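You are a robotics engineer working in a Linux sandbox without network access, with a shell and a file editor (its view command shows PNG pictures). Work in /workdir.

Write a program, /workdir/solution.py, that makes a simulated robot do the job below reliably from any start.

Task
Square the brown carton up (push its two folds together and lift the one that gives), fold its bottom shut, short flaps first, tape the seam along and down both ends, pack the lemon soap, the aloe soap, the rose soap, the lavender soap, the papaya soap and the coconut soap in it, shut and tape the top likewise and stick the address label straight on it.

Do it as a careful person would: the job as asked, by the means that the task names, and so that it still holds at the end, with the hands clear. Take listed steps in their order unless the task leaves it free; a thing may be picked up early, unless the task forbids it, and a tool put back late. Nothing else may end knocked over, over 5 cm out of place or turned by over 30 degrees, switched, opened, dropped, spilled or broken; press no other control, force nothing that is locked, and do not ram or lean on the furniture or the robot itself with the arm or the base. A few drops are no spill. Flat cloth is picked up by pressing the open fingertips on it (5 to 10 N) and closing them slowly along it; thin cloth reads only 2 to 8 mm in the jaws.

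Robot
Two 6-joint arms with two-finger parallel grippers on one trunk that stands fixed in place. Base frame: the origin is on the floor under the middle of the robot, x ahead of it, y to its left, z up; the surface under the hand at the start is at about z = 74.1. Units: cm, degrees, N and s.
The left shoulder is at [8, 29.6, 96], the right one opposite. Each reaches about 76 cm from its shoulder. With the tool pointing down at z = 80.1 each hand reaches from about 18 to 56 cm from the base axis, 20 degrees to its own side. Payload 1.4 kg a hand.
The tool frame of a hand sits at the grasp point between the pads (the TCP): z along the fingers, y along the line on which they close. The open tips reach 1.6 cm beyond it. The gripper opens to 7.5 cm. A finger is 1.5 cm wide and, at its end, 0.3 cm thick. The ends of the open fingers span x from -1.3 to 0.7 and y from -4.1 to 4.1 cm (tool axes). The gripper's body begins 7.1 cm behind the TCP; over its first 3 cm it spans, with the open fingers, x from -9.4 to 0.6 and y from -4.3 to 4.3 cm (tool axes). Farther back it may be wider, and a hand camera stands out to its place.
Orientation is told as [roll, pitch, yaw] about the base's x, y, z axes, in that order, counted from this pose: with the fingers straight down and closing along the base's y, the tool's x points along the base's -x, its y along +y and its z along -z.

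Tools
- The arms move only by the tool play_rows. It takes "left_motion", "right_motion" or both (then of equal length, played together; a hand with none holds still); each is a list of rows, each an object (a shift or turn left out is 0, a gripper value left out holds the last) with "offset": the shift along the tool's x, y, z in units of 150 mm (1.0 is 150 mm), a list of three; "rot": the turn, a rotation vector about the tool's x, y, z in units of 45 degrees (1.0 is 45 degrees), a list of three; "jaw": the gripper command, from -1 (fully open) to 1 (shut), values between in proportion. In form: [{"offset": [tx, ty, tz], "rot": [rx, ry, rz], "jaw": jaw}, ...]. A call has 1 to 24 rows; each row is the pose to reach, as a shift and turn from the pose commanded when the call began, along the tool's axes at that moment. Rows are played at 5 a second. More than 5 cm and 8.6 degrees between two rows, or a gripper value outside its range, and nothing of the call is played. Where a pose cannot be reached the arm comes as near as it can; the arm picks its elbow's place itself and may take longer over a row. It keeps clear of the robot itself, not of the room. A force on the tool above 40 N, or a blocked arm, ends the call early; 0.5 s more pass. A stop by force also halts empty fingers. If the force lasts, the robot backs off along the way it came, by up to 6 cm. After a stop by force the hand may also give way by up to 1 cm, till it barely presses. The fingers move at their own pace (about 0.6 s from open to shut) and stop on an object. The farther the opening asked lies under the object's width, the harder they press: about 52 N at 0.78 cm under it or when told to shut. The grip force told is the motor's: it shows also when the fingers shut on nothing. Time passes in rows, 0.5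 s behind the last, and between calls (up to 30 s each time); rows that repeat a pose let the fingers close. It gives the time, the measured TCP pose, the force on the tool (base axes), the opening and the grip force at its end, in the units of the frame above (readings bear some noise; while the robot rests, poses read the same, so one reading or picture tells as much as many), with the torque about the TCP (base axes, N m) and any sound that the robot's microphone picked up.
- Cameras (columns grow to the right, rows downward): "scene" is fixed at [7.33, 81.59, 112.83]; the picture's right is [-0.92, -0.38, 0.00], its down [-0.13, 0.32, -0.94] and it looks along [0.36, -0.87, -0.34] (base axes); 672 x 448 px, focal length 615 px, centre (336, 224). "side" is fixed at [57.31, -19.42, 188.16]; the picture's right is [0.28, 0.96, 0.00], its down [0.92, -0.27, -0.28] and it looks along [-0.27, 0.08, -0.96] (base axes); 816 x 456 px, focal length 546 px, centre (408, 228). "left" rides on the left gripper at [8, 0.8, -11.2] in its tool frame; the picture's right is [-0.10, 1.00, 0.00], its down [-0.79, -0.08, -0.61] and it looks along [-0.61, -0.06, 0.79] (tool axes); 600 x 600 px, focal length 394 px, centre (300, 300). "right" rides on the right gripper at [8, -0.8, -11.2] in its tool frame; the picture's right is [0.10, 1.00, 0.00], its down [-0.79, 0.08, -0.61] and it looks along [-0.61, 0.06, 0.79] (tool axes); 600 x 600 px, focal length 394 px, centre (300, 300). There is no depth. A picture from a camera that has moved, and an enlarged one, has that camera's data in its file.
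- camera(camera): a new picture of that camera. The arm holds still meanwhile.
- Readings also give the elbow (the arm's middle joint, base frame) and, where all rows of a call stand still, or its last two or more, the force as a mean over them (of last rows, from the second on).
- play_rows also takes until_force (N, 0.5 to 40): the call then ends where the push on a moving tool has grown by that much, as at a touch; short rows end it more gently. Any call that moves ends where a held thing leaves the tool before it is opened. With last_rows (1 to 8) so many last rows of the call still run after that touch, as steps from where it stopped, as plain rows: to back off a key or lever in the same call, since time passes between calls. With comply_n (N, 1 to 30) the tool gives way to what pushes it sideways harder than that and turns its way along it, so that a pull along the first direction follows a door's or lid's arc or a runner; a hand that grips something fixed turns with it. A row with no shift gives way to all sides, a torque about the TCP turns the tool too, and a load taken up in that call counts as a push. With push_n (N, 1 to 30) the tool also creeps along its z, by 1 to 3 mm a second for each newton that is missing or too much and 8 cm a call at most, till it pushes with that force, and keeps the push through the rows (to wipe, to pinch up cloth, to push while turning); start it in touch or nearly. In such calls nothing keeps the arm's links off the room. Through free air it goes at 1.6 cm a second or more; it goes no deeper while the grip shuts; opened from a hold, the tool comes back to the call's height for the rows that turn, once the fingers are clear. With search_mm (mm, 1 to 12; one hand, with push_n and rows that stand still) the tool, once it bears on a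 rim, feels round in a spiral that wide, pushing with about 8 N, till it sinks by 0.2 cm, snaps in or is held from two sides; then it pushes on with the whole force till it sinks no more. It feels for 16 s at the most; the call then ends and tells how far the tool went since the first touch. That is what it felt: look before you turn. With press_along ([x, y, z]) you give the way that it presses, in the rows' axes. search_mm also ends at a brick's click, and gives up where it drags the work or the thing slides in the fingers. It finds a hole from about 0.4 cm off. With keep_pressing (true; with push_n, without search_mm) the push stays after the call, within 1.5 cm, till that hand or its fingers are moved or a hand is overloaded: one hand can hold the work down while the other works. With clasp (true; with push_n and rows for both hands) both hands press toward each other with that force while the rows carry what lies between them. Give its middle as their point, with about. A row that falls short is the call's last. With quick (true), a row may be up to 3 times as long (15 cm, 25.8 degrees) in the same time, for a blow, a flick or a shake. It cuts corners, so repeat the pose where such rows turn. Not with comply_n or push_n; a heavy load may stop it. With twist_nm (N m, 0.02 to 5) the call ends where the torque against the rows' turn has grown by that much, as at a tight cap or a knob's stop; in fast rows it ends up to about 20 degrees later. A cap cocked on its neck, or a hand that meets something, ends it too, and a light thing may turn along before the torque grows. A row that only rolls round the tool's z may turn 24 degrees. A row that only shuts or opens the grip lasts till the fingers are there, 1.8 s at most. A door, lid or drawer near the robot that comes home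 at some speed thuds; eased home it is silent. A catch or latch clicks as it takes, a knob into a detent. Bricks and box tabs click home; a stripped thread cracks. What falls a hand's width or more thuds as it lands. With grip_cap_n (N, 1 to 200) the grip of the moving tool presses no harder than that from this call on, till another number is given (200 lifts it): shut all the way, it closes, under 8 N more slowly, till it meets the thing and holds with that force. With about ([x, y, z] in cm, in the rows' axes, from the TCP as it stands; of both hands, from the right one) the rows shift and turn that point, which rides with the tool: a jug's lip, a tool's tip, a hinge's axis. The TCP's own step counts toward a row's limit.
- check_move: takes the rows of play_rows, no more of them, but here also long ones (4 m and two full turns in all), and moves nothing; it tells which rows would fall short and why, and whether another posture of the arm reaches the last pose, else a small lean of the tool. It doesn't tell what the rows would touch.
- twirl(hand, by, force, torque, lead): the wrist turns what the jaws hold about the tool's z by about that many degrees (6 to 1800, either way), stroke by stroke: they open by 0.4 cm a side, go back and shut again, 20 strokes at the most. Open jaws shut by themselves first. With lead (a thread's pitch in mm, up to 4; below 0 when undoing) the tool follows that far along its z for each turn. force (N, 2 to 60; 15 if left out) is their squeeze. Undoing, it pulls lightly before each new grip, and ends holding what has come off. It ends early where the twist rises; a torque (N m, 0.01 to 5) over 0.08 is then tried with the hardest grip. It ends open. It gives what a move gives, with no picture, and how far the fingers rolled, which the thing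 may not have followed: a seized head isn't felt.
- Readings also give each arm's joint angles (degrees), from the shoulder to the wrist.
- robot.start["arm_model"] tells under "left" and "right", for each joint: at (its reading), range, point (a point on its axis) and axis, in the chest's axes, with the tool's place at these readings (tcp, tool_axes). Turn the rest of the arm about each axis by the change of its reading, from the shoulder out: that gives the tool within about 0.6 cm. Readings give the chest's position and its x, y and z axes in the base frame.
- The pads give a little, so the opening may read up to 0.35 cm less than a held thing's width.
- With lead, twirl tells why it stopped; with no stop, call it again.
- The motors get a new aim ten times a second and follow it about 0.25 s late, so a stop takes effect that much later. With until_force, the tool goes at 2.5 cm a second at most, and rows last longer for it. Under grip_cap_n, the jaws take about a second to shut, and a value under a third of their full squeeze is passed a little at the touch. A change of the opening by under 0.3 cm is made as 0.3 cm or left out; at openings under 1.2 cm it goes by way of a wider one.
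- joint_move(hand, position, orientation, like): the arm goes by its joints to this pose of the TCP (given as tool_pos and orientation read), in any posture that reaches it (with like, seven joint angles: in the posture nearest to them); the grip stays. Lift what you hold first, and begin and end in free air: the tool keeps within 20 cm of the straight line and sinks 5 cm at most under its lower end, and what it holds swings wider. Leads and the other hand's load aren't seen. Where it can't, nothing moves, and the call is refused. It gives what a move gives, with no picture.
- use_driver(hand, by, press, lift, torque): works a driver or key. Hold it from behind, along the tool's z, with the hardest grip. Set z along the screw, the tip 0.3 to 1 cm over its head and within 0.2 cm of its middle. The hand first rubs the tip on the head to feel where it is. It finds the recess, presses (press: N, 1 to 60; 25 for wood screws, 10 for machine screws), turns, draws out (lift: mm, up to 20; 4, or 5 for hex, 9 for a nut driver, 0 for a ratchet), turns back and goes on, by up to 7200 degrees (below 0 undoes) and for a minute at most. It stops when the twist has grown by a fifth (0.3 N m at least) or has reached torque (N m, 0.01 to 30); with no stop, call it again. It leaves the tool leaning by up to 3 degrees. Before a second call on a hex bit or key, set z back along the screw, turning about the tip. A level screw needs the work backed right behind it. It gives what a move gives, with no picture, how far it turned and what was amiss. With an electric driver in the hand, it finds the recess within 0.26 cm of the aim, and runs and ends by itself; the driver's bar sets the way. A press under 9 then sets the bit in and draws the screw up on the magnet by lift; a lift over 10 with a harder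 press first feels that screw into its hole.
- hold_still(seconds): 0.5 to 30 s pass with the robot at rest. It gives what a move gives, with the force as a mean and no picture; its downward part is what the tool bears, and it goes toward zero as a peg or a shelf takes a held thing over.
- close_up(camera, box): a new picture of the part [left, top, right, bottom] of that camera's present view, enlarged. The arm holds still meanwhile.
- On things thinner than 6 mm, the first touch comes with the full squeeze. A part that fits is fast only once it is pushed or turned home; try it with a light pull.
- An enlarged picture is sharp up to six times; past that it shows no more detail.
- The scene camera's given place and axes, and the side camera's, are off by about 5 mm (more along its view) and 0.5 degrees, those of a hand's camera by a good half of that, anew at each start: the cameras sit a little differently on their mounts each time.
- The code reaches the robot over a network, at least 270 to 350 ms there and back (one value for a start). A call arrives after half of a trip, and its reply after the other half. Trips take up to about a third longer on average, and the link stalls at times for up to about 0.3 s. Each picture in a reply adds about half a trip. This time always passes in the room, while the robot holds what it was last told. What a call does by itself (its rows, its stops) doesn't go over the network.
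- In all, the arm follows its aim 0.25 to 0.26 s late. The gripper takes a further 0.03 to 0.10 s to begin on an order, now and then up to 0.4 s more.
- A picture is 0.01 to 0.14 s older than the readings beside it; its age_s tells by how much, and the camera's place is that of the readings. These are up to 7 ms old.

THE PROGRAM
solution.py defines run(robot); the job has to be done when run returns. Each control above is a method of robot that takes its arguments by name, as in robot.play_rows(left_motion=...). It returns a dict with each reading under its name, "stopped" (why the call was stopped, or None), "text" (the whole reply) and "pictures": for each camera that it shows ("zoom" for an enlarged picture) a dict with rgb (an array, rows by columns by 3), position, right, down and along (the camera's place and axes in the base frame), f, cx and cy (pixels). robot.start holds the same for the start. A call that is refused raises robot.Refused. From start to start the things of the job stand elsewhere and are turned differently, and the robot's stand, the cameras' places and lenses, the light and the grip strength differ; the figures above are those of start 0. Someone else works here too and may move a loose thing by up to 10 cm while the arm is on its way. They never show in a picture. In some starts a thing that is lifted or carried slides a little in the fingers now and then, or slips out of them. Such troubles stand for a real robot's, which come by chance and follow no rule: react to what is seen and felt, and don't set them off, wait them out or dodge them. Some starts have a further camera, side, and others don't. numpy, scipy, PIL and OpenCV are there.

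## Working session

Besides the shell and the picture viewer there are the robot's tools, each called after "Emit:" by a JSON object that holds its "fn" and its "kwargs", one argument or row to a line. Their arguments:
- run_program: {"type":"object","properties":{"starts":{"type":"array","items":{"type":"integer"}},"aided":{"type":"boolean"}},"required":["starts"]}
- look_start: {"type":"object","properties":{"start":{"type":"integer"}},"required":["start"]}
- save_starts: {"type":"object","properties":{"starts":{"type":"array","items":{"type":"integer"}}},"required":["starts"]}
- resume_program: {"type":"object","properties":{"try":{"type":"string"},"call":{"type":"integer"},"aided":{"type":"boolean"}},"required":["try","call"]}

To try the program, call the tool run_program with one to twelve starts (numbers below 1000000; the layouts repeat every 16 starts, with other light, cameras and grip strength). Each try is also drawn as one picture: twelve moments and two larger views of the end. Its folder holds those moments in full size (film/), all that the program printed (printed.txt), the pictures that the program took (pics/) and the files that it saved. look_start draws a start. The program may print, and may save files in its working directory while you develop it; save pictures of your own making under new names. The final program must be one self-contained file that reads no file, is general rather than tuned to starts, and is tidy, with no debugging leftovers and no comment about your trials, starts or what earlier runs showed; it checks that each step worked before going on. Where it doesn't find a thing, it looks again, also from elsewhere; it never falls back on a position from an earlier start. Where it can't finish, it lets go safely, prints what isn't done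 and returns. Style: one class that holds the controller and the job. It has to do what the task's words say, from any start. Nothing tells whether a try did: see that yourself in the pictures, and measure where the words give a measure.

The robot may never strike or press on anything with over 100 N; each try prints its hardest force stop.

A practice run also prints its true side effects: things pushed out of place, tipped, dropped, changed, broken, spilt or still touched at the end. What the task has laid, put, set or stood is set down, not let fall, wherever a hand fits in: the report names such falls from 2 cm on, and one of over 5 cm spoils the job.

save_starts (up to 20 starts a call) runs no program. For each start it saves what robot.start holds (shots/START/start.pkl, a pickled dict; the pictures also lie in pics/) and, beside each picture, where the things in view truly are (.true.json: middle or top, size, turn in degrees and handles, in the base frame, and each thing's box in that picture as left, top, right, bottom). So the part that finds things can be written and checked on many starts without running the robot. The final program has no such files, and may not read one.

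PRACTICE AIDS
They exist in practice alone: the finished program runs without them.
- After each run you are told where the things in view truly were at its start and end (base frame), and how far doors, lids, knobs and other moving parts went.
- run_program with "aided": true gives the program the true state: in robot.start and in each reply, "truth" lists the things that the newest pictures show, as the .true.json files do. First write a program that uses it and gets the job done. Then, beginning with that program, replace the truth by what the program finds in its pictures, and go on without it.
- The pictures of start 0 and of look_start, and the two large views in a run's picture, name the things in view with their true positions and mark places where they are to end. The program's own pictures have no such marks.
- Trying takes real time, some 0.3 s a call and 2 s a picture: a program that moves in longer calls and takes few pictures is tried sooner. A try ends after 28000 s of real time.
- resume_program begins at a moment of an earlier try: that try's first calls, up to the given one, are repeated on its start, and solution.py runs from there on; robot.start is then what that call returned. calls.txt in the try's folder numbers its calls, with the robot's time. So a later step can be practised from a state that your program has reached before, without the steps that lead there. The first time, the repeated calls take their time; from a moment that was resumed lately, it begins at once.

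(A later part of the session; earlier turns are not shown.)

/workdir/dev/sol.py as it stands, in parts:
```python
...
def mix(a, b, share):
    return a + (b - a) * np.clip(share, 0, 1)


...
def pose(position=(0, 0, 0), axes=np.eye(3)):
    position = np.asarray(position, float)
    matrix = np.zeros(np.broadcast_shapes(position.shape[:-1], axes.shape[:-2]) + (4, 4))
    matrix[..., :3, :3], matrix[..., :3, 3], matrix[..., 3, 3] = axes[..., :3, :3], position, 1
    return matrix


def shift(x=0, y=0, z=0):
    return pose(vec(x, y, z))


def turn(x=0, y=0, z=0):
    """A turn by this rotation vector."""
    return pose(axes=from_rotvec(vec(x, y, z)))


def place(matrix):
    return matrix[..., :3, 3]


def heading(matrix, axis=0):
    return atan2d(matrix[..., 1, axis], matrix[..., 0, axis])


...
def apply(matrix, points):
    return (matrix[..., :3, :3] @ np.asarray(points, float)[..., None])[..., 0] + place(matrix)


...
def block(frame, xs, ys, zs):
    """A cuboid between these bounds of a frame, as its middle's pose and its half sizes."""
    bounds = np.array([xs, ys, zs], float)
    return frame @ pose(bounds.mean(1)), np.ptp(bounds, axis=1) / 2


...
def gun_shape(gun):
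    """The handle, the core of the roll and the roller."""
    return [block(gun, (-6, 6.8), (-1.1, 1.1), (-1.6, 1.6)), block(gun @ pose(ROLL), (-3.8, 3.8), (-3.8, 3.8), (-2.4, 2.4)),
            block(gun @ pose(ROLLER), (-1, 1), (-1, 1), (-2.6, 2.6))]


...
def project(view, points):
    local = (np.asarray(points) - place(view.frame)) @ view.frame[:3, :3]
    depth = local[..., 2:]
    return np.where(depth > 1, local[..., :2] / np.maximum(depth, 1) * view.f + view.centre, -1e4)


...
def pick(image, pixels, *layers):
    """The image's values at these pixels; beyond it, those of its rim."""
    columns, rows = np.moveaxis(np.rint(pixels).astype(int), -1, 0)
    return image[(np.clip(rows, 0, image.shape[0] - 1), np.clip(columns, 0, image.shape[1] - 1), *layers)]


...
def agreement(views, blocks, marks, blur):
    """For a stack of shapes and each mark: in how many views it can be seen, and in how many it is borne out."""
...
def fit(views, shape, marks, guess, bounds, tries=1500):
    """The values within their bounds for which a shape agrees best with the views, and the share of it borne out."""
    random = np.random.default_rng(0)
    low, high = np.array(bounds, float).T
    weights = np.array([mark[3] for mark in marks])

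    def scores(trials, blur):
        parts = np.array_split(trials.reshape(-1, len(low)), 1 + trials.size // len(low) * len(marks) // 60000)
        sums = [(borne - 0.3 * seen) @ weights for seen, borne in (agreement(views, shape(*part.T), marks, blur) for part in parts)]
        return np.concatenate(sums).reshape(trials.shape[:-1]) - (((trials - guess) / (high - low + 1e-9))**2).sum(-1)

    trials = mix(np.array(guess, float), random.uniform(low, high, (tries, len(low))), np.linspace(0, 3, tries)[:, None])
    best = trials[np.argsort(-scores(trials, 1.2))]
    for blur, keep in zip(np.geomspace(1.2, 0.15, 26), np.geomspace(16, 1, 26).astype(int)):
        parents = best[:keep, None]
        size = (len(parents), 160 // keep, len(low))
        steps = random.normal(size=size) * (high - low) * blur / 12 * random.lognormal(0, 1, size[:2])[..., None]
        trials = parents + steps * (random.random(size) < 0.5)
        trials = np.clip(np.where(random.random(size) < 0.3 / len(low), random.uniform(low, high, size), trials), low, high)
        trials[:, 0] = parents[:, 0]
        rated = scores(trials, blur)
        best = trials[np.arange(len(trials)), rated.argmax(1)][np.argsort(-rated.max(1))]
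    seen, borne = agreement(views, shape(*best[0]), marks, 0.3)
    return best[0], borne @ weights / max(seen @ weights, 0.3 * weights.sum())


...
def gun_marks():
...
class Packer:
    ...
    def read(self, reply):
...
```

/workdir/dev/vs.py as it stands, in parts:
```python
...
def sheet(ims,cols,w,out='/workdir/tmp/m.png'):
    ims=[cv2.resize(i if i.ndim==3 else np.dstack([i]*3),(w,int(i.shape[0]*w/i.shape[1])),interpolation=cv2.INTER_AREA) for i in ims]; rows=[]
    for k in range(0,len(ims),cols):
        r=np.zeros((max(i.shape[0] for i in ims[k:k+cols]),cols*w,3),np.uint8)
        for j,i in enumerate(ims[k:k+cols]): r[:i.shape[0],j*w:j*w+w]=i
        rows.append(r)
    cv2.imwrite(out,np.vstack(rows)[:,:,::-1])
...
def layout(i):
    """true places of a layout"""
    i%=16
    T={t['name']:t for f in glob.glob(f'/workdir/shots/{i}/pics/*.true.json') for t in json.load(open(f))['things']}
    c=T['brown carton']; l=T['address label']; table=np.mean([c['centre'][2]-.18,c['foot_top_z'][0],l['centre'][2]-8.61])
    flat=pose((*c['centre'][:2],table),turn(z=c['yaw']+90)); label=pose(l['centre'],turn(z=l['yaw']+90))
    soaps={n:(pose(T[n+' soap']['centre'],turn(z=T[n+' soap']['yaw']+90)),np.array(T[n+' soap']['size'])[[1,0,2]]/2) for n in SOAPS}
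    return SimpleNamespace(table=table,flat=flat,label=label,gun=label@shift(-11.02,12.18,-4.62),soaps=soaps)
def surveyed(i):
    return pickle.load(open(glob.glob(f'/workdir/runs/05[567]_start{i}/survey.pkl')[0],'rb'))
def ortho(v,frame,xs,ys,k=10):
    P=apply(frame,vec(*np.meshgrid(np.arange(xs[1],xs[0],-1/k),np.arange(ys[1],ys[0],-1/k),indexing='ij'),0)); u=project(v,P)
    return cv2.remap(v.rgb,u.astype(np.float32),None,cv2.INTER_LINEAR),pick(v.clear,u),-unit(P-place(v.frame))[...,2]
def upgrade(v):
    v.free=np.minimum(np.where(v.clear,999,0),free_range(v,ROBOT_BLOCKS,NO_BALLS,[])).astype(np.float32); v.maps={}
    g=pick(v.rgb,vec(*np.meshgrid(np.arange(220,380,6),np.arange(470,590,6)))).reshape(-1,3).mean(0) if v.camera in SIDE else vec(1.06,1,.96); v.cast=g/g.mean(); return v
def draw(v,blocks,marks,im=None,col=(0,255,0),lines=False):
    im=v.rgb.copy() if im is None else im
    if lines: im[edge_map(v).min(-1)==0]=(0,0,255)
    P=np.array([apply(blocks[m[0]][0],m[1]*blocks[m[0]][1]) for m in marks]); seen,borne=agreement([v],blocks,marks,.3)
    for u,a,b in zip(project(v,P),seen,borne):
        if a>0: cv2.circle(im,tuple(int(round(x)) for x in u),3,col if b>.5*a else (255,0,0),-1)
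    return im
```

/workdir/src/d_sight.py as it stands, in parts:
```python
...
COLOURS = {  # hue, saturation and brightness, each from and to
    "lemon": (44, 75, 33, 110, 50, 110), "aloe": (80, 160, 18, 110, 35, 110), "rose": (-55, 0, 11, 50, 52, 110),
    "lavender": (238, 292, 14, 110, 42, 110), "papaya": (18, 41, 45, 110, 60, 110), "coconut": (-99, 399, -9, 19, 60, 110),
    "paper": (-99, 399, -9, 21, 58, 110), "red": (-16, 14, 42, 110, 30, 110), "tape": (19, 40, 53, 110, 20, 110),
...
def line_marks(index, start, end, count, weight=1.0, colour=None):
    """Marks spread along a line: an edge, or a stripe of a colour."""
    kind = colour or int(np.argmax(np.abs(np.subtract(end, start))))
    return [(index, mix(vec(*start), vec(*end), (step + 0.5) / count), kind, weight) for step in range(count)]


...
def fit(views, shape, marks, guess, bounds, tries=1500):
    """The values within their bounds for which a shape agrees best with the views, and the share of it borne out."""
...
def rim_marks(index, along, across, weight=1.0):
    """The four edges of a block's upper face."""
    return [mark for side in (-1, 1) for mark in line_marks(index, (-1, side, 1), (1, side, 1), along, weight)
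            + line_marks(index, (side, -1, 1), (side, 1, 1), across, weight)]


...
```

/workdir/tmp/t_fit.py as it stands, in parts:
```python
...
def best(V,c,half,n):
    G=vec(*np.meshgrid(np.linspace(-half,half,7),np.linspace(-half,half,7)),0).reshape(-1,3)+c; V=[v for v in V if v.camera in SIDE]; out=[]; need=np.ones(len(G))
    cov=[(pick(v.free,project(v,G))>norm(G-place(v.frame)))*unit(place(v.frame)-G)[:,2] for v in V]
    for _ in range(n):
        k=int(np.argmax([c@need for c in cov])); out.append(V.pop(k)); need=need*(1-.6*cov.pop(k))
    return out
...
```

```bash
cd /workdir && for r in 041 043 044 046 047 048 050 051 052; do echo "== $r"; cat runs/${r}_start9/exp_copy.py; done; cat dev/exp.py
```

```text
== 041
from hook import *
def run(robot):
    s=Dev(robot,('040_start9',133))
    S=s.seam(BOTTOM); E=11.36; r=1.25
    def go(*P,step=.5,cal=False,wait=0):
        P=np.array(P,float); f=vec(P[:,3],0,P[:,4])@S[:3,:3].T
        s.move({'right':s.bearing(s.rolling(S,*P.T[:3]),f),'left':pressing('left',s.hold,-f*vec(1,1,0)*.7-22*Z)},step=step,bend=2)
        if wait: s.wait(wait)
        s.shot('scene',apply(S,(-9,0,0)),10)
        g=inverse(S)@s.true_gun(); s.log('   roller',apply(g,ROLLER),'slope',round(atan2d(-g[2,0],-g[0,0])),'axis',g[:3,2]*57)
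        if cal: s.grasp=inverse(s.true_gun())@s.at['right']
    go((-E-r-2,-7,135,0,0),cal=True,step=1.5)
    go((-E-r-1,-7,135,0,0),cal=True)
    go((-E-r,-7,135,10,0),wait=2)
    go((-E-r,-3,135,10,0),step=.3)
    go((-E-r,-2,120,5,0),(-E-r*.7,r*.7,90,4,-4),(-E,r,60,1,-10),(-E+2,r,50,0,-20),step=1)
    go((-4,r,50,0,-20),step=.3)
    go((-9,r,50,0,-20),step=.3)
    go((-9,r+4,60,0,0),step=1.5)
== 043
from hook import *
def run(robot):
    s=Dev(robot,('041_start9',137))
    S=s.seam(BOTTOM); E=11.36; r=1.25
    log=s.log
    def go(*P,step=.7,cal=True,hold=True):
        P=np.array(P,float); f=vec(P[:,3],0,P[:,4])@S[:3,:3].T
        s.log=lambda *a:0
        s.move({'right':s.bearing(s.rolling(S,*P.T[:3]),f),**({'left':pressing('left',s.hold,-f*vec(1,1,0)*.7-17*Z)} if hold else {})},step=step,bend=4)
        txt=s.extra(s.last); F=s.force['right']@S[:3,:3]
        s.shot('scene',apply(S,(P[-1,0],0,0)),9)
        g=inverse(S)@s.true_gun(); log(s.n,P[-1],'roller',apply(g,ROLLER),'slope',round(atan2d(-g[2,0],-g[0,0])),'axis',g[[0,2],2]*57,'F',F,txt)
        if cal: s.grasp=inverse(s.true_gun())@s.at['right']
        return 'rip' in txt
    go((-E-r-1,-7,110,0,0)); z=-7
    for g,f in ((110,3),(110,6),(125,6),(135,10)):
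        z+=1.5
        if go((-E-r,z-1.5,g,f,0),(-E-r,z,g,f,1)): break
    go((-E-r,-2,100,5,1))
    go((-E-r,-.5,92,4,1))
    go((-E-r*.7,r*.7,90,2,0))
    go((-E,r,88,1,-3))
    go((-E+1.5,r,80,1,-6))
    go((-E+4,r,72,1,-6))
    go((-E+6,r,65,1,-6))
== 044
from hook import *
def run(robot):
    s=Dev(robot,('043_start9',157))
    s.carton,s.shear,s.flaps=pickle.load(open('/workdir/runs/043_start9/im/157_scene_.pkl','rb'))['carton']
    S=s.seam(BOTTOM); E=11.36; r=1.25
    log=s.log
    def go(*P,step=.7,cal=True,hold=True,cam='scene'):
        P=np.array(P,float); f=vec(P[:,3],0,P[:,4])@S[:3,:3].T
        s.log=lambda *a:0
        s.move({'right':s.bearing(s.rolling(S,*P.T[:3]),f),**({'left':pressing('left',s.hold,-f*vec(1,1,0)*.5-13*Z)} if hold else {})},step=step,bend=4)
        txt=s.extra(s.last); F=s.force['right']@S[:3,:3]
        s.shot(cam,apply(S,(P[-1,0],0,0)),12)
        g=inverse(S)@s.true_gun(); log(s.n,P[-1],'roller',apply(g,ROLLER),'slope',round(atan2d(-g[2,0],-g[0,0])),'axis',g[[0,2],2]*57,'F',F,txt,'' if s.dry else s.describe(*s.true_carton()))
        if cal and not s.dry: s.grasp=inverse(s.true_gun())@s.at['right']
        s.log=log
    s.move({'left':[s.at['left'],shift(z=5)@s.at['left']]})
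    s.shot('scene')
    s.hold=fingertip(apply(S,vec(7,-6.5,0)),-17,-28,60)
    s.travel('left',shift(z=4)@s.hold,0)
    s.move({'left':[s.hold,pressing('left',s.hold,-13*Z)]},step=1)
    go((0,r,55,1,-6))
    go((5,r,45,1,-6),(9.5,r,40,1,-6))
    go((E+r*.7,r*.7,38,0,-1),(E+r,0,38,-2,-1),cam='left')
    go((E+r,-1,38,-6,-1),cam='left')
    go((E+r,-5,38,-6,-1),cam='left')
    go((E+r,-5,48,-6,-1),cam='left')
    go((E+r,-5,58,-6,-1),cam='left')
    go((E+r+1,-5,70,-6,-1),cam='left')
    go((E+r+5,-3,70,0,0),cam='left')
    go((E+r+5,6,70,0,0),cam='side')
== 046
from hook import *
def run(robot):
    s=Dev(robot,('045_start9',207))
    s.roll_over(0,(37,-6),100)
    s.roll_over(90,(37,-4),95)
    s.roll_over(90,(37,-2),90)
== 047
from hook import *
def run(robot):
    s=Dev(robot,('046_start9',252)); end=TOP
    s.opening.update(left=0, right=0)
    walls = s.share_out((LEFT, RIGHT))
    track = [(-2.5, 6), (-.4, 6), (1,5.8), (3, 5), (4.6, 3), (5.3, 0), (5, -1.5)]
    ways = s.plan_folds(end, walls, track,3)
    for hand in ("right", "left"):
        s.travel(hand, ways[hand][0])
    s.settle({h:w[0] for h,w in ways.items()})
    aims={}
    for hand, wall in walls.items():
        crease = s.carton @ flap_frame(wall, end, 0, s.shear)
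        _, inward, up = apply(inverse(crease) @ ways[hand], TIP).T
        angle = atan2d(inward, up) + 5
        force = np.interp(angle, [0, 15, 40, 150], [0, 1.2,1.6, 3]) * half_span(wall) / np.hypot(inward, up)
        aims[hand] = pressing(hand, ways[hand], vec(0, force * cosd(angle), -force * sind(angle)) @ crease[:3, :3].T)
    s.move({h:a[:4] for h,a in aims.items()}, step=1.2); s.shot('scene')
    s.move({h:a[4:] for h,a in aims.items()}, step=1.2); s.shot('scene')
    s.wait(15)
    s.move({hand: [*way[:3:-1], shift(z=9) @ way[4]] for hand, way in ways.items()})
    s.flaps[end, [LEFT, RIGHT]] = 65
    s.travel('right',s.rest('right'))
    s.shot('side', tag='free', take=True)
    s.bend_flap('left',end,FRONT,40)
== 048
from hook import *
def run(robot):
    s=Dev(robot,('046_start9',252)); end=TOP
    del s.furniture['soaps']
    for n in SOAPS:
        t=s.truth[n+' soap']; s.furniture[n]=[(pose(t['centre'],turn(z=t['yaw']+90)),np.array(t['size'])[[1,0,2]]/2)]
    s.travel('right',s.rest('right'))
    for i,n in enumerate(SOAPS):
        s.pack(n,i)
        t=s.truth[n+' soap']; s.log('SOAP',n,apply(inverse(s.carton),t['centre']),t['yaw'],t['tilt'],t['size'])
    s.travel('left',s.rest('left')); s.shot('side')
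== 050
from hook import *
def run(robot):
    s=Dev(robot,('047_start9',263)); end=TOP
    del s.furniture['soaps']
    s.roll_over(0,(37,-8),98)
    s.fold_long_flaps(TOP)
== 051
from hook import *
def run(robot):
    s=Dev(robot,('046_start9',223))
    t=s.truth['address label']; L=pose(t['centre'],turn(z=t['yaw']+90))
    s.furniture['feeder']=[block(L,(-3.5,8.5),(-5.9,5.9),(-8.6,0))]
    s.travel('left',s.rest('left'))
    s.travel('right',L@fingertip((-3,0,8),10,0,0),3); s.shot('right'); s.shot('scene',place(L),8)
    def g(p,y,f): return L@shift(-4.2)@turn(y=p)@turn(z=y)@turn(y=90)@turn(z=90+180*(f>0))@pose(-TIP)
    v,c=search(lambda p,y,f:s.risk('right',g(p,y,f)@shift(z=np.array([0,-4])),s.room('feeder')+s.panels()+[s.top()])+p[:,0]/20+abs(y[:,0])/20,[(15,50),(-30,30),(-1,1)])
    s.log(v,c); T=g(*v)
    def lab(): t=s.truth['address label']; s.log('LABEL',t['centre'],t['yaw'],t['tilt'],t['size'],t['foot_top_z'])
    s.travel('right',T@shift(z=-4)); s.settle({'right':T@shift(z=-4)}); s.shot('right'); s.shot('scene',place(L),8)
    s.move({'right':T},step=1); s.settle({'right':T}); s.shot('right'); s.shot('scene',place(L),8); lab()
    s.grip('right',0); s.shot('scene',place(L),8); lab()
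    s.move({'right':shift(-3,0,1)@s.aim['right']},step=.6); s.shot('scene',place(L),10); lab()
    s.move({'right':shift(-4,0,4)@s.aim['right']},step=.6); s.shot('scene',place(L),12); lab()
    s.move({'right':shift(0,0,8)@s.aim['right']},step=1); s.shot('scene',place(L)+vec(-6,0,7),12); lab(); s.shot('right')
== 052
from hook import *
def run(robot):
    s=Dev(robot,('051_start9',244))
    S=s.seam(BOTTOM)@shift(0,3.3)
    def lab(cam='scene'):
        s.shot(cam,place(S),10)
        t=s.truth['address label']; s.log('LABEL',apply(inverse(S),t['centre']),t['yaw'],t['tilt'],np.array(t['foot_top_z'])-S[2,3])
    def g(x,z,p=30): return S@shift(x,0,z)@turn(y=p+90)@turn(z=90)@pose(-TIP)
    def f(x,z,F=0): return pressing('left',fingertip(apply(S,(x,0,z)),10,-20,-40),-F*Z)
    s.travel('right',g(-2,9)); s.settle({'right':g(-2,9)}); s.travel('left',f(9,6),0); lab(); lab('left')
    d=s.aim['right']@inverse(s.at['right'])
    s.move({'right':d@g(-2.5,5)},step=1); lab()
    s.move({'right':[d@g(-3.6,3),d@g(-4,.8)]},step=.7); lab(); lab('left')
    s.move({'left':[f(4,2),f(4,0,6)]},step=1); lab()
    s.move({'left':[f(4,2),f(0,2),f(0,0,6)]},step=1); lab()
    s.grip('right',1.3); lab()
    s.move({'right':d@g(-8,1.5)},step=.5); lab()
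    s.move({'right':d@shift(-4)@g(-12,5)},step=1.5); lab()
    s.move({'left':[f(0,2),f(-4,2),f(-4,0,6),f(-4,0,6),f(0,6),f(6,8)]},step=1); lab(); lab('left')
from hook import *
def run(robot):
    s=Dev(robot)
    t=time.time(); views,spots=s.survey(); s.log('took',time.time()-t,time.process_time()-s.cpu)
    pickle.dump((views,spots,s.errors,s.truth),open('survey.pkl','wb')); s.save()
```

View /workdir/start0/pics/000_scene.png

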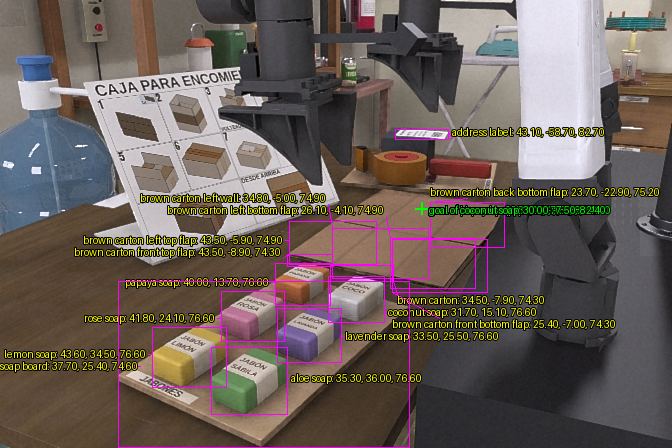

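View /workdir/start0/pics/000_side.png

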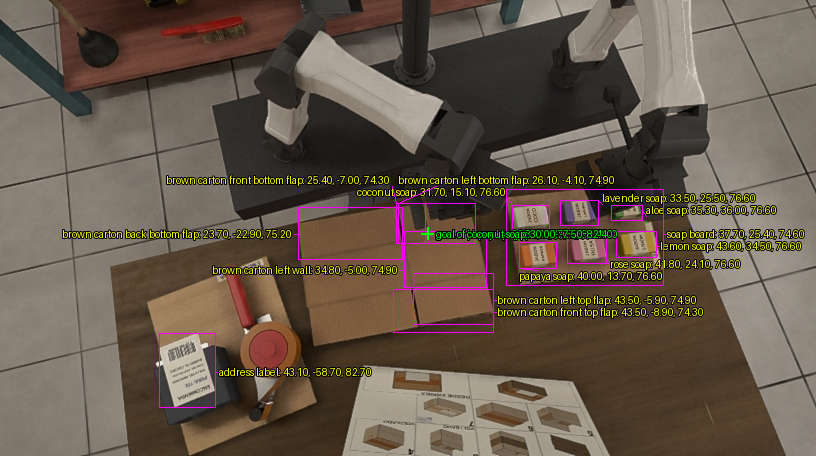

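```bash
cd /workdir && cat > build.py <<'E'
"""build.py : concatenates src/*.py into dev/sol.py"""
import glob, os
parts=[open(f).read().rstrip('\n') for f in sorted(glob.glob('/workdir/src/[a-z]_*.py'))]
out=parts[0]
for p in parts[1:]: out+=('\n\n' if p.startswith('    ') else '\n\n\n')+p
if open('/workdir/dev/sol.py').read()!=out+'\n':
    with open(f'/workdir/dev/sol.{os.getpid()}','w') as f: f.write(out+'\n')
    os.replace(f'/workdir/dev/sol.{os.getpid()}','/workdir/dev/sol.py')
E
python3 - <<'E'
import re
p='/workdir/src/d_sight.py'; s=open(p).read()
old=s[s.index("        sums = [(borne"):s.index("    trials = mix(np.array(guess")]
new='''        seen, borne = np.concatenate([np.array(agreement(views, shape(*part.T), marks, blur)) @ weights for part in parts], 1)
        merit = (borne - 0.3 * seen) / (seen + weights.sum())
        return merit.reshape(trials.shape[:-1]) - (((trials - guess) / (high - low + 1e-9))**2).sum(-1) / 200

'''
s=s.replace(old,new); open(p,'w').write(s)
E
export OMP_NUM_THREADS=1; python3 build.py; (timeout 550 python3 tmp/t_fit.py 1 3 4 5 8 9 10 > tmp/a.txt 2>&1 &) ; timeout 550 python3 tmp/t_fit.py 11 12 13 14 15 0 2 > tmp/b.txt 2>&1; sleep 5; cat tmp/a.txt tmp/b.txt
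```

```text
1 carton [-0.21  0.06 -0.04 -0.01] 0.91 4 label [-0.29 -0.21 -0.29  0.28] 0.97 gun [-0.11  0.13 -0.19 -0.12] 0.96 2
    soaps mean [-0.35  0.14 -0.04  0.02  0.02  0.87] max [0.56 0.46 0.13 1.34 0.14] q [0.84 0.93 0.9  0.93 0.68 0.93] 7
3 carton [-0.58 -0.02 -0.31  0.46] 0.93 4 label [-0.54 -0.06 -0.35  0.49] 0.98 gun [-0.29  0.4  -0.27 -1.06] 0.97 2
    soaps mean [-0.53  0.03 -0.31  0.2  -0.06  0.88] max [0.65 0.24 0.45 1.93 0.21] q [0.87 0.86 0.9  0.88 0.85 0.95] 7
4 carton [-0.5   0.12  0.21 -0.19] 0.79 4 label [-0.55  0.06  0.01 -0.35] 0.98 gun [-0.05  0.13 -0.24 -0.12] 0.91 2
    soaps mean [-0.33  0.27  0.1   0.36  0.01  0.92] max [0.4  0.54 0.18 2.37 0.08] q [0.96 0.9  0.93 0.89 0.89 0.96] 7
5 carton [ 0.47 -0.07  0.09  0.29] 0.91 3 label [ 0.2  -0.1   0.02  0.56] 0.98 gun [ 0.53  0.35  0.01 -0.86] 0.96 2
    soaps mean [ 0.26 -0.07  0.09 -0.68 -0.06  0.91] max [0.36 0.39 0.11 2.15 0.12] q [0.93 0.9  0.9  0.89 0.91 0.95] 7
8 carton [-0.25  0.23  0.04  0.02] 0.91 4 label [-0.03  0.14 -0.29 -0.15] 0.94 gun [ 0.24  0.26 -0.32 -0.58] 0.96 2
    soaps mean [-0.31  0.36 -0.01  1.56 -0.01  0.89] max [0.52 0.45 0.05 4.64 0.09] q [0.95 0.92 0.92 0.88 0.72 0.94] 7
9 carton [-0.21 -0.02 -0.28 -0.28] 0.93 3 label [-0.15 -0.23 -0.5  -0.02] 0.98 gun [ 0.43 -0.26 -0.62  0.5 ] 0.96 2
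    soaps mean [-0.19 -0.08 -0.45  0.38 -0.05  0.9 ] max [0.25 0.22 0.47 1.86 0.12] q [0.95 0.92 0.95 0.91 0.76 0.89] 7
10 carton [-0.85 -0.13 -0.39 -0.47] 0.92 3 label [-0.97 -0.28 -0.35 -0.12] 0.98 gun [-0.41 -0.17 -0.39 -0.29] 0.97 2
    soaps mean [-0.72  0.07 -0.44  0.2  -0.08  0.91] max [0.79 0.14 0.54 1.26 0.17] q [0.95 0.92 0.92 0.89 0.85 0.94] 7
11 carton [-0.21 -0.28 -0.02  0.68] 0.92 4 label [-0.03 -0.39 -0.2   0.81] 0.96 gun [ 0.23 -0.31 -0.25 -0.58] 0.95 2
    soaps mean [-0.38 -0.25 -0.04 -0.74 -0.1   0.93] max [0.63 0.3  0.07 2.81 0.16] q [0.96 0.88 0.96 0.89 0.94 0.97] 7
12 carton [-0.11 -0.05 -0.29 -0.59] 0.92 4 label [-0.12  0.09 -0.45 -1.02] 0.98 gun [ 0.72 -0.03 -0.63  0.31] 0.96 2
    soaps mean [-0.13  0.02 -0.17 -0.7  -0.04  0.94] max [0.18 0.13 0.27 3.   0.28] q [0.98 0.95 0.94 0.97 0.88 0.9 ] 7
13 carton [ 0.24 -0.05 -0.08 -0.18] 0.91 4 label [ 0.19  0.03 -0.08 -0.58] 0.97 gun [ 0.86 -0.01 -0.31  0.13] 0.97 2
    soaps mean [ 0.1   0.05 -0.12 -0.35 -0.02  0.92] max [0.19 0.11 0.19 1.19 0.12] q [0.98 0.95 0.97 0.96 0.73 0.96] 7
14 carton [-0.02  0.14  0.29  0.04] 0.94 4 label [0.24 0.12 0.04 0.52] 0.99 gun [ 0.42  0.58  0.33 -0.11] 0.97 1
    soaps mean [-0.04  0.08  0.16 -0.64 -0.03  0.91] max [0.18 0.17 0.25 2.5  0.15] q [0.95 0.92 0.94 0.93 0.77 0.95] 7
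15 carton [-0.04  0.13  0.14  0.71] 0.92 4 label [-0.09  0.07  0.03 -0.08] 0.97 gun [ 0.29  0.4  -0.   -0.76] 0.89 1
    soaps mean [-0.06  0.27  0.22 -0.91  0.03  0.88] max [0.22 0.34 0.27 2.64 0.14] q [0.88 0.96 0.85 0.95 0.68 0.95] 7
0 carton [0.1  0.15 0.29 0.2 ] 0.89 4 label [ 0.17  0.    0.08 -0.15] 0.97 gun [ 0.74  0.35 -0.08 -0.56] 0.95 1
    soaps mean [ 0.    0.34  0.21  0.59 -0.04  0.93] max [0.09 0.39 0.24 2.22 0.11] q [0.93 0.91 0.96 0.92 0.91 0.94] 7
2 carton [0.26 0.2  0.36 0.47] 0.94 4 label [ 0.19  0.27  0.13 -0.34] 0.98 gun [ 0.64  0.37  0.06 -0.64] 0.96 2
    soaps mean [ 0.1   0.26  0.32  0.18 -0.08  0.93] max [0.29 0.45 0.37 0.8  0.22] q [0.9  0.9  0.95 0.94 0.91 0.98] 7
```

```bash
cd /workdir && cat > tmp/t2.py <<'E'
import sys; sys.path.insert(0,'/workdir/dev')
from vs import *
sys.argv=sys.argv[:1]; exec(open('/workdir/tmp/t_fit.py').read())
fr=lambda x,y,z,yaw: shift(x,y,z)@turn(z=yaw)
ims=[]
for i in (1,13,15):
    V,sp,e,T=surveyed(i); L=layout(i); V=[upgrade(v) for v in V]; z=L.table
    S,h=L.soaps['papaya']; o=[]
    for v in V:
        P=apply(S,vec([-.75,.75],0,1)*h); u=project(v,P)
        if (pick(v.free,u)>50).all():
            c=(pick(cv2.GaussianBlur(v.rgb,(0,0),1),u)/v.cast/255).astype(np.float32); o.append(cv2.cvtColor(c[None],cv2.COLOR_RGB2HSV)[0].mean(0)*[1,100,100])
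    print(i,np.percentile(o,[10,50,90],axis=0).round().tolist())
    W=best(V,vec(42,-48,z+7),22,7)
    x,q=fit(W,lambda *a:gun_shape(fr(*a)@pose(-ROLL)),gun_marks(),(44,-40,z+4,0),[(25,62),(-70,-15),(z+3.5,z+4.5),(-60,60)],6000)
    G=fr(*x)@pose(-ROLL)
    for v in best(V,apply(G,(20,0,0)),4,2):
        im=ortho(v,G@shift(z=2.5),(-9,27),(-8,10),16)[0]; im=np.clip(im*1.5,0,255).astype(np.uint8)
        px=lambda p:(int((10-p[1])*16),int((27-p[0])*16))
        cv2.circle(im,px(ROLL),int(5.4*16),(0,255,0)); cv2.circle(im,px(ROLLER),20,(0,255,0)); ims.append(im)
sheet(ims,6,288)
E
OMP_NUM_THREADS=1 python3 tmp/t2.py
```

```text
1 [[36.0, 21.0, 86.0], [43.0, 41.0, 93.0], [62.0, 53.0, 97.0]]
13 [[35.0, 6.0, 79.0], [43.0, 32.0, 94.0], [113.0, 61.0, 97.0]]
15 [[33.0, 14.0, 78.0], [40.0, 28.0, 85.0], [63.0, 51.0, 90.0]]
```

View /workdir/tmp/m.png

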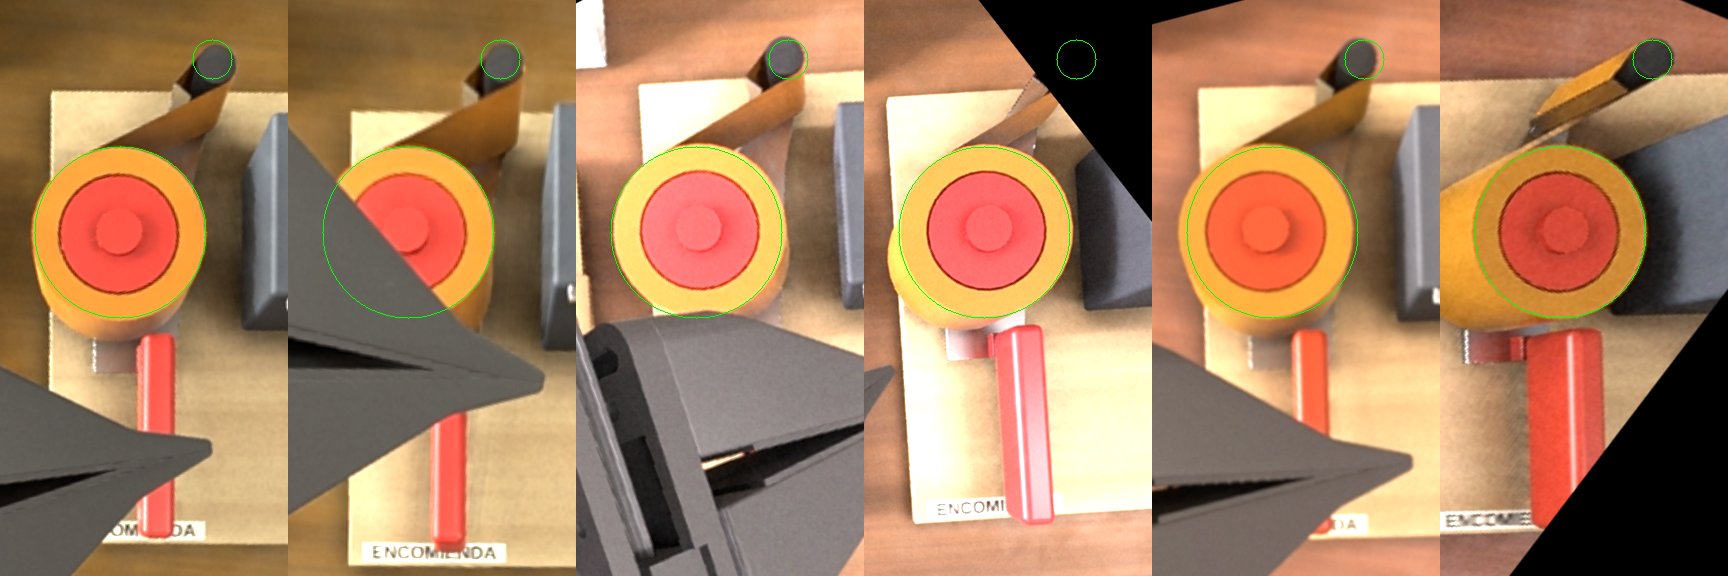

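```bash
cd /workdir && cat > tmp/t2.py <<'E'
import sys; sys.path.insert(0,'/workdir/dev')
from vs import *
sys.argv=sys.argv[:1]; exec(open('/workdir/tmp/t_fit.py').read())
ims=[]
for i in (1,13,15):
    V,sp,e,T=surveyed(i); L=layout(i); V=[upgrade(v) for v in V]; z=L.table
    S,h=L.soaps['papaya']
    for v in best(V,place(S),4,6):
        ims.append(ortho(v,S@shift(z=h[2]),(-7,7),(-7,7),14)[0])
sheet(ims,6,196)
E
OMP_NUM_THREADS=1 python3 tmp/t2.py
```

```text
(no output)
```

View /workdir/tmp/m.png

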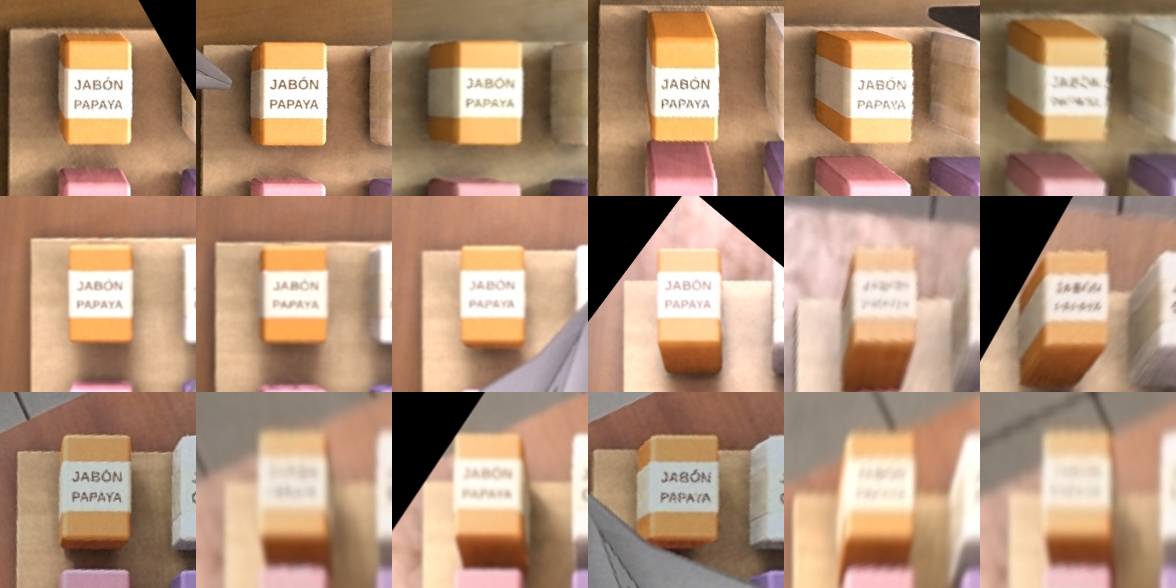

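```bash
cd /workdir && python3 - <<'E'
p='/workdir/src/d_sight.py'; s=open(p).read()
s=s.replace('"papaya": (18, 41, 45, 110, 60, 110)','"papaya": (18, 44, 38, 110, 58, 110)').replace('"lemon": (44, 75,','"lemon": (45, 75,')
open(p,'w').write(s)
E
cat > tmp/t2.py <<'E'
import sys; sys.path.insert(0,'/workdir/dev')
from vs import *
A=sys.argv[1:]; sys.argv=sys.argv[:1]; exec(open('/workdir/tmp/t_fit.py').read())
fr=lambda x,y,z,yaw: shift(x,y,z)@turn(z=yaw)
ims=[]
for i in map(int,A):
    V,sp,e,T=surveyed(i); L=layout(i); V=[upgrade(v) for v in V]; z=L.table; F=L.flat@shift(0,-8); c=place(F); t=time.time()
    H=[v for v in V]
    sh=lambda x,y,yaw,lean,zz,w,l:[(fr(x,y,z+zz,yaw)@turn(y=lean-90)@shift(l/2),vec(l/2,w/2,.1+0*l))]
    M=rim_marks(0,6,8)+[m for s_ in(-.96,.96) for m in line_marks(0,(-1,s_,1),(1,s_,1),5,.7,'paper')+line_marks(0,(s_,-1,1),(s_,1,1),5,.7,'paper')]
    W=best(V,c+vec(26,0,13),20,6)+[v for v in V if v.camera=='scene']
    x,q=fit(W,sh,M,(c[0]+22,c[1],0,27,0,42,29.7),[(c[0]+12,c[0]+40),(c[1]-30,c[1]+30),(-45,45),(20,35),(-.5,1),(41,43),(28.5,31)],6000)
    print(i,'leaf',x-np.r_[c[:2],[0]*5],round(q,2),end=' ')
    if len(ims)<8: ims+=[draw(v,sh(*x),M) for v in (W[0],W[-1])]
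    sh=lambda x,yaw:[block(fr(x,c[1],z,yaw),(0,60),(-50,45),(-2,0))]
    x,q=fit([v for v in V if v.camera in SIDE],sh,line_marks(0,(-1,-1,1),(-1,1,1),30),(c[0]-17,0),[(c[0]-30,c[0]-12),(-15,15)],500)
    print('edge',x-[c[0],0],round(q,2),end=' ')
    m=np.mean([place(a) for a,b in L.soaps.values()],0)
    sh=lambda x,y,yaw,a,b:[(fr(x,y,z+.6,yaw),vec(a/2,b/2,.6+0*a))]
    x,q=fit(best(V,m,18,7),sh,rim_marks(0,8,8),(*m[:2],0,19.6,30.8),[(m[0]-5,m[0]+5),(m[1]-5,m[1]+5),(-95,95),(17,23),(27,35)],3000)
    print('sb',x-np.r_[m[:2],0,0,0],round(q,2),end=' ')
    m=apply(L.label,(-1.5,6.4,0))
    x,q=fit(best(V,m-8*Z,18,7),sh,rim_marks(0,8,8),(*m[:2],heading(L.label),32,26),[(m[0]-5,m[0]+5),(m[1]-5,m[1]+5),(-30,30),(24,35),(24,35)],3000)
    print('tb',x-np.r_[m[:2],heading(L.label),0,0],round(q,2),round(time.time()-t))
if '0' in A: sheet(ims,4,400)
E
export OMP_NUM_THREADS=1; python3 build.py; (python3 tmp/t2.py 8 9 10 11 12 13 14 15 > tmp/a.txt 2>&1 &) ; python3 tmp/t2.py 0 1 2 3 4 5 6 7 | sed -E 's/ +/ /g'; sleep 5; sed -E 's/ +/ /g' tmp/a.txt
```

```text
0 leaf [ 25.53 8.18 -20.25 29.01 -0.13 42.62 30.47] 0.97 edge [-14.99 -2.23] 0.94 sb [ 0.06 0.73 -9.86 19.47 30.33] 0.92 tb [ 0.12 0.36 0. 31.92 26.58] 0.84 4
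1 leaf [17.4 3.83 -4.19 30.33 0.2 42.18 30.13] 0.98 edge [-21.01 -2.9 ] 0.97 sb [ 0.14 -0.08 78.47 21.6 29.42] 0.86 tb [-0.54 0.5 0.48 31.72 26.79] 0.82 4
2 leaf [20.37 -0.8 -1.3 28.92 0.53 42.11 30.11] 0.96 edge [-19.11 -1.28] 0.92 sb [ 0.41 0.77 -25.98 20.15 29.56] 0.88 tb [ 0.19 0.44 -0.12 32.03 26.16] 0.91 4
3 leaf [27.96 -5.96 -0.37 30.11 0.04 41.94 29.89] 0.97 edge [-13.54 -0.64] 0.76 sb [ -0.57 -0.32 -84.62 21.25 28.51] 0.78 tb [-0.75 0.58 0.45 31.68 26.18] 0.8 4
4 leaf [27.73 5.53 -6.84 30.39 0.17 42.25 30.15] 0.98 edge [-12.68 -0.23] 0.79 sb [ 0.21 -0.07 75.18 21.86 31.2 ] 0.9 tb [-0.68 0.2 0.27 31.78 26.46] 0.82 4
5 leaf [20.62 -0.52 -3.96 29.42 0.4 42.06 30.11] 0.96 edge [-17.4 -5.78] 0.99 sb [ 0.39 0.44 1.69 22.01 28.93] 0.85 tb [ 0.14 0.13 0.37 31.87 26.12] 0.78 4
6 leaf [25.36 6.66 -8.89 29.43 -0.01 42.1 30.25] 0.97 edge [-16.3 1.05] 0.95 sb [-0.76 -0.65 19.12 20.82 28.47] 0.88 tb [-1. 0.32 0.52 31.77 26.66] 0.83 4
7 leaf [22.64 5.16 -5.42 30.14 -0. 41.97 30.14] 0.97 edge [-17.53 3.7 ] 0.93 sb [ 0.11 -0.29 82.88 20.06 29.48] 0.78 tb [ 0.07 0.4 -0.07 31.61 26.9 ] 0.83 4
8 leaf [20.42 -0.21 -2.61 29.37 -0.16 42.31 30.37] 0.97 edge [-19.28 -1.7 ] 0.96 sb [ 0.44 0.35 -78.47 20.28 32.58] 0.78 tb [-0.22 0.62 0.41 31.7 26.42] 0.82 4
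9 leaf [20.07 0.97 3.01 30.25 -0.15 41.98 30.16] 0.98 edge [-19.2 3.09] 0.92 sb [ 0.03 -0.69 42.39 19.66 30.27] 0.82 tb [-0.41 0.48 -0.06 31.46 26.92] 0.83 4
10 leaf [19.2 -2.56 -8.67 30.9 0. 41.86 30.05] 0.96 edge [-19.71 -2.02] 0.98 sb [-1.47 -0.31 75.16 21.36 29.49] 0.81 tb [-1.1 0.11 -0.54 31.61 26.27] 0.8 4
11 leaf [19.85 -2.84 -5.26 29.81 0.22 41.15 30.25] 0.97 edge [-19.26 -5.51] 0.93 sb [-0.56 -0.85 7.03 19.8 28.64] 0.93 tb [-0.24 -0.07 0.28 31.81 26.53] 0.81 3
12 leaf [20.45 -0.49 -1.77 29.68 -0.47 42.26 30.24] 0.96 edge [-19.14 -1.43] 0.97 sb [-0.32 -0.84 -9.55 22.08 32.26] 0.93 tb [-0.17 0.47 -0.37 31.44 26.41] 0.78 4
13 leaf [20.59 0.65 1.51 29.57 0.14 42.13 30.18] 0.96 edge [-18.91 1.87] 0.98 sb [ 0.11 -0.66 7.77 19.44 30.14] 0.92 tb [ 0.16 0.26 -0.18 31.9 26.27] 0.88 4
14 leaf [15.32 -1.86 -1.89 31.48 0.77 41.26 30.14] 0.94 edge [-19.97 -5.75] 0.99 sb [-0.62 0.33 56.31 22.99 29.66] 0.84 tb [ 0.19 0.37 0.44 31.94 26.26] 0.88 4
15 leaf [20.6 -3.03 2.31 28.8 0.15 42.19 30.22] 0.95 edge [-15.9 -0.73] 0.99 sb [ -0.51 -0.56 -26.18 19.8 27.43] 0.86 tb [-0.25 0.66 -0.07 31.84 26.88] 0.85 4
```

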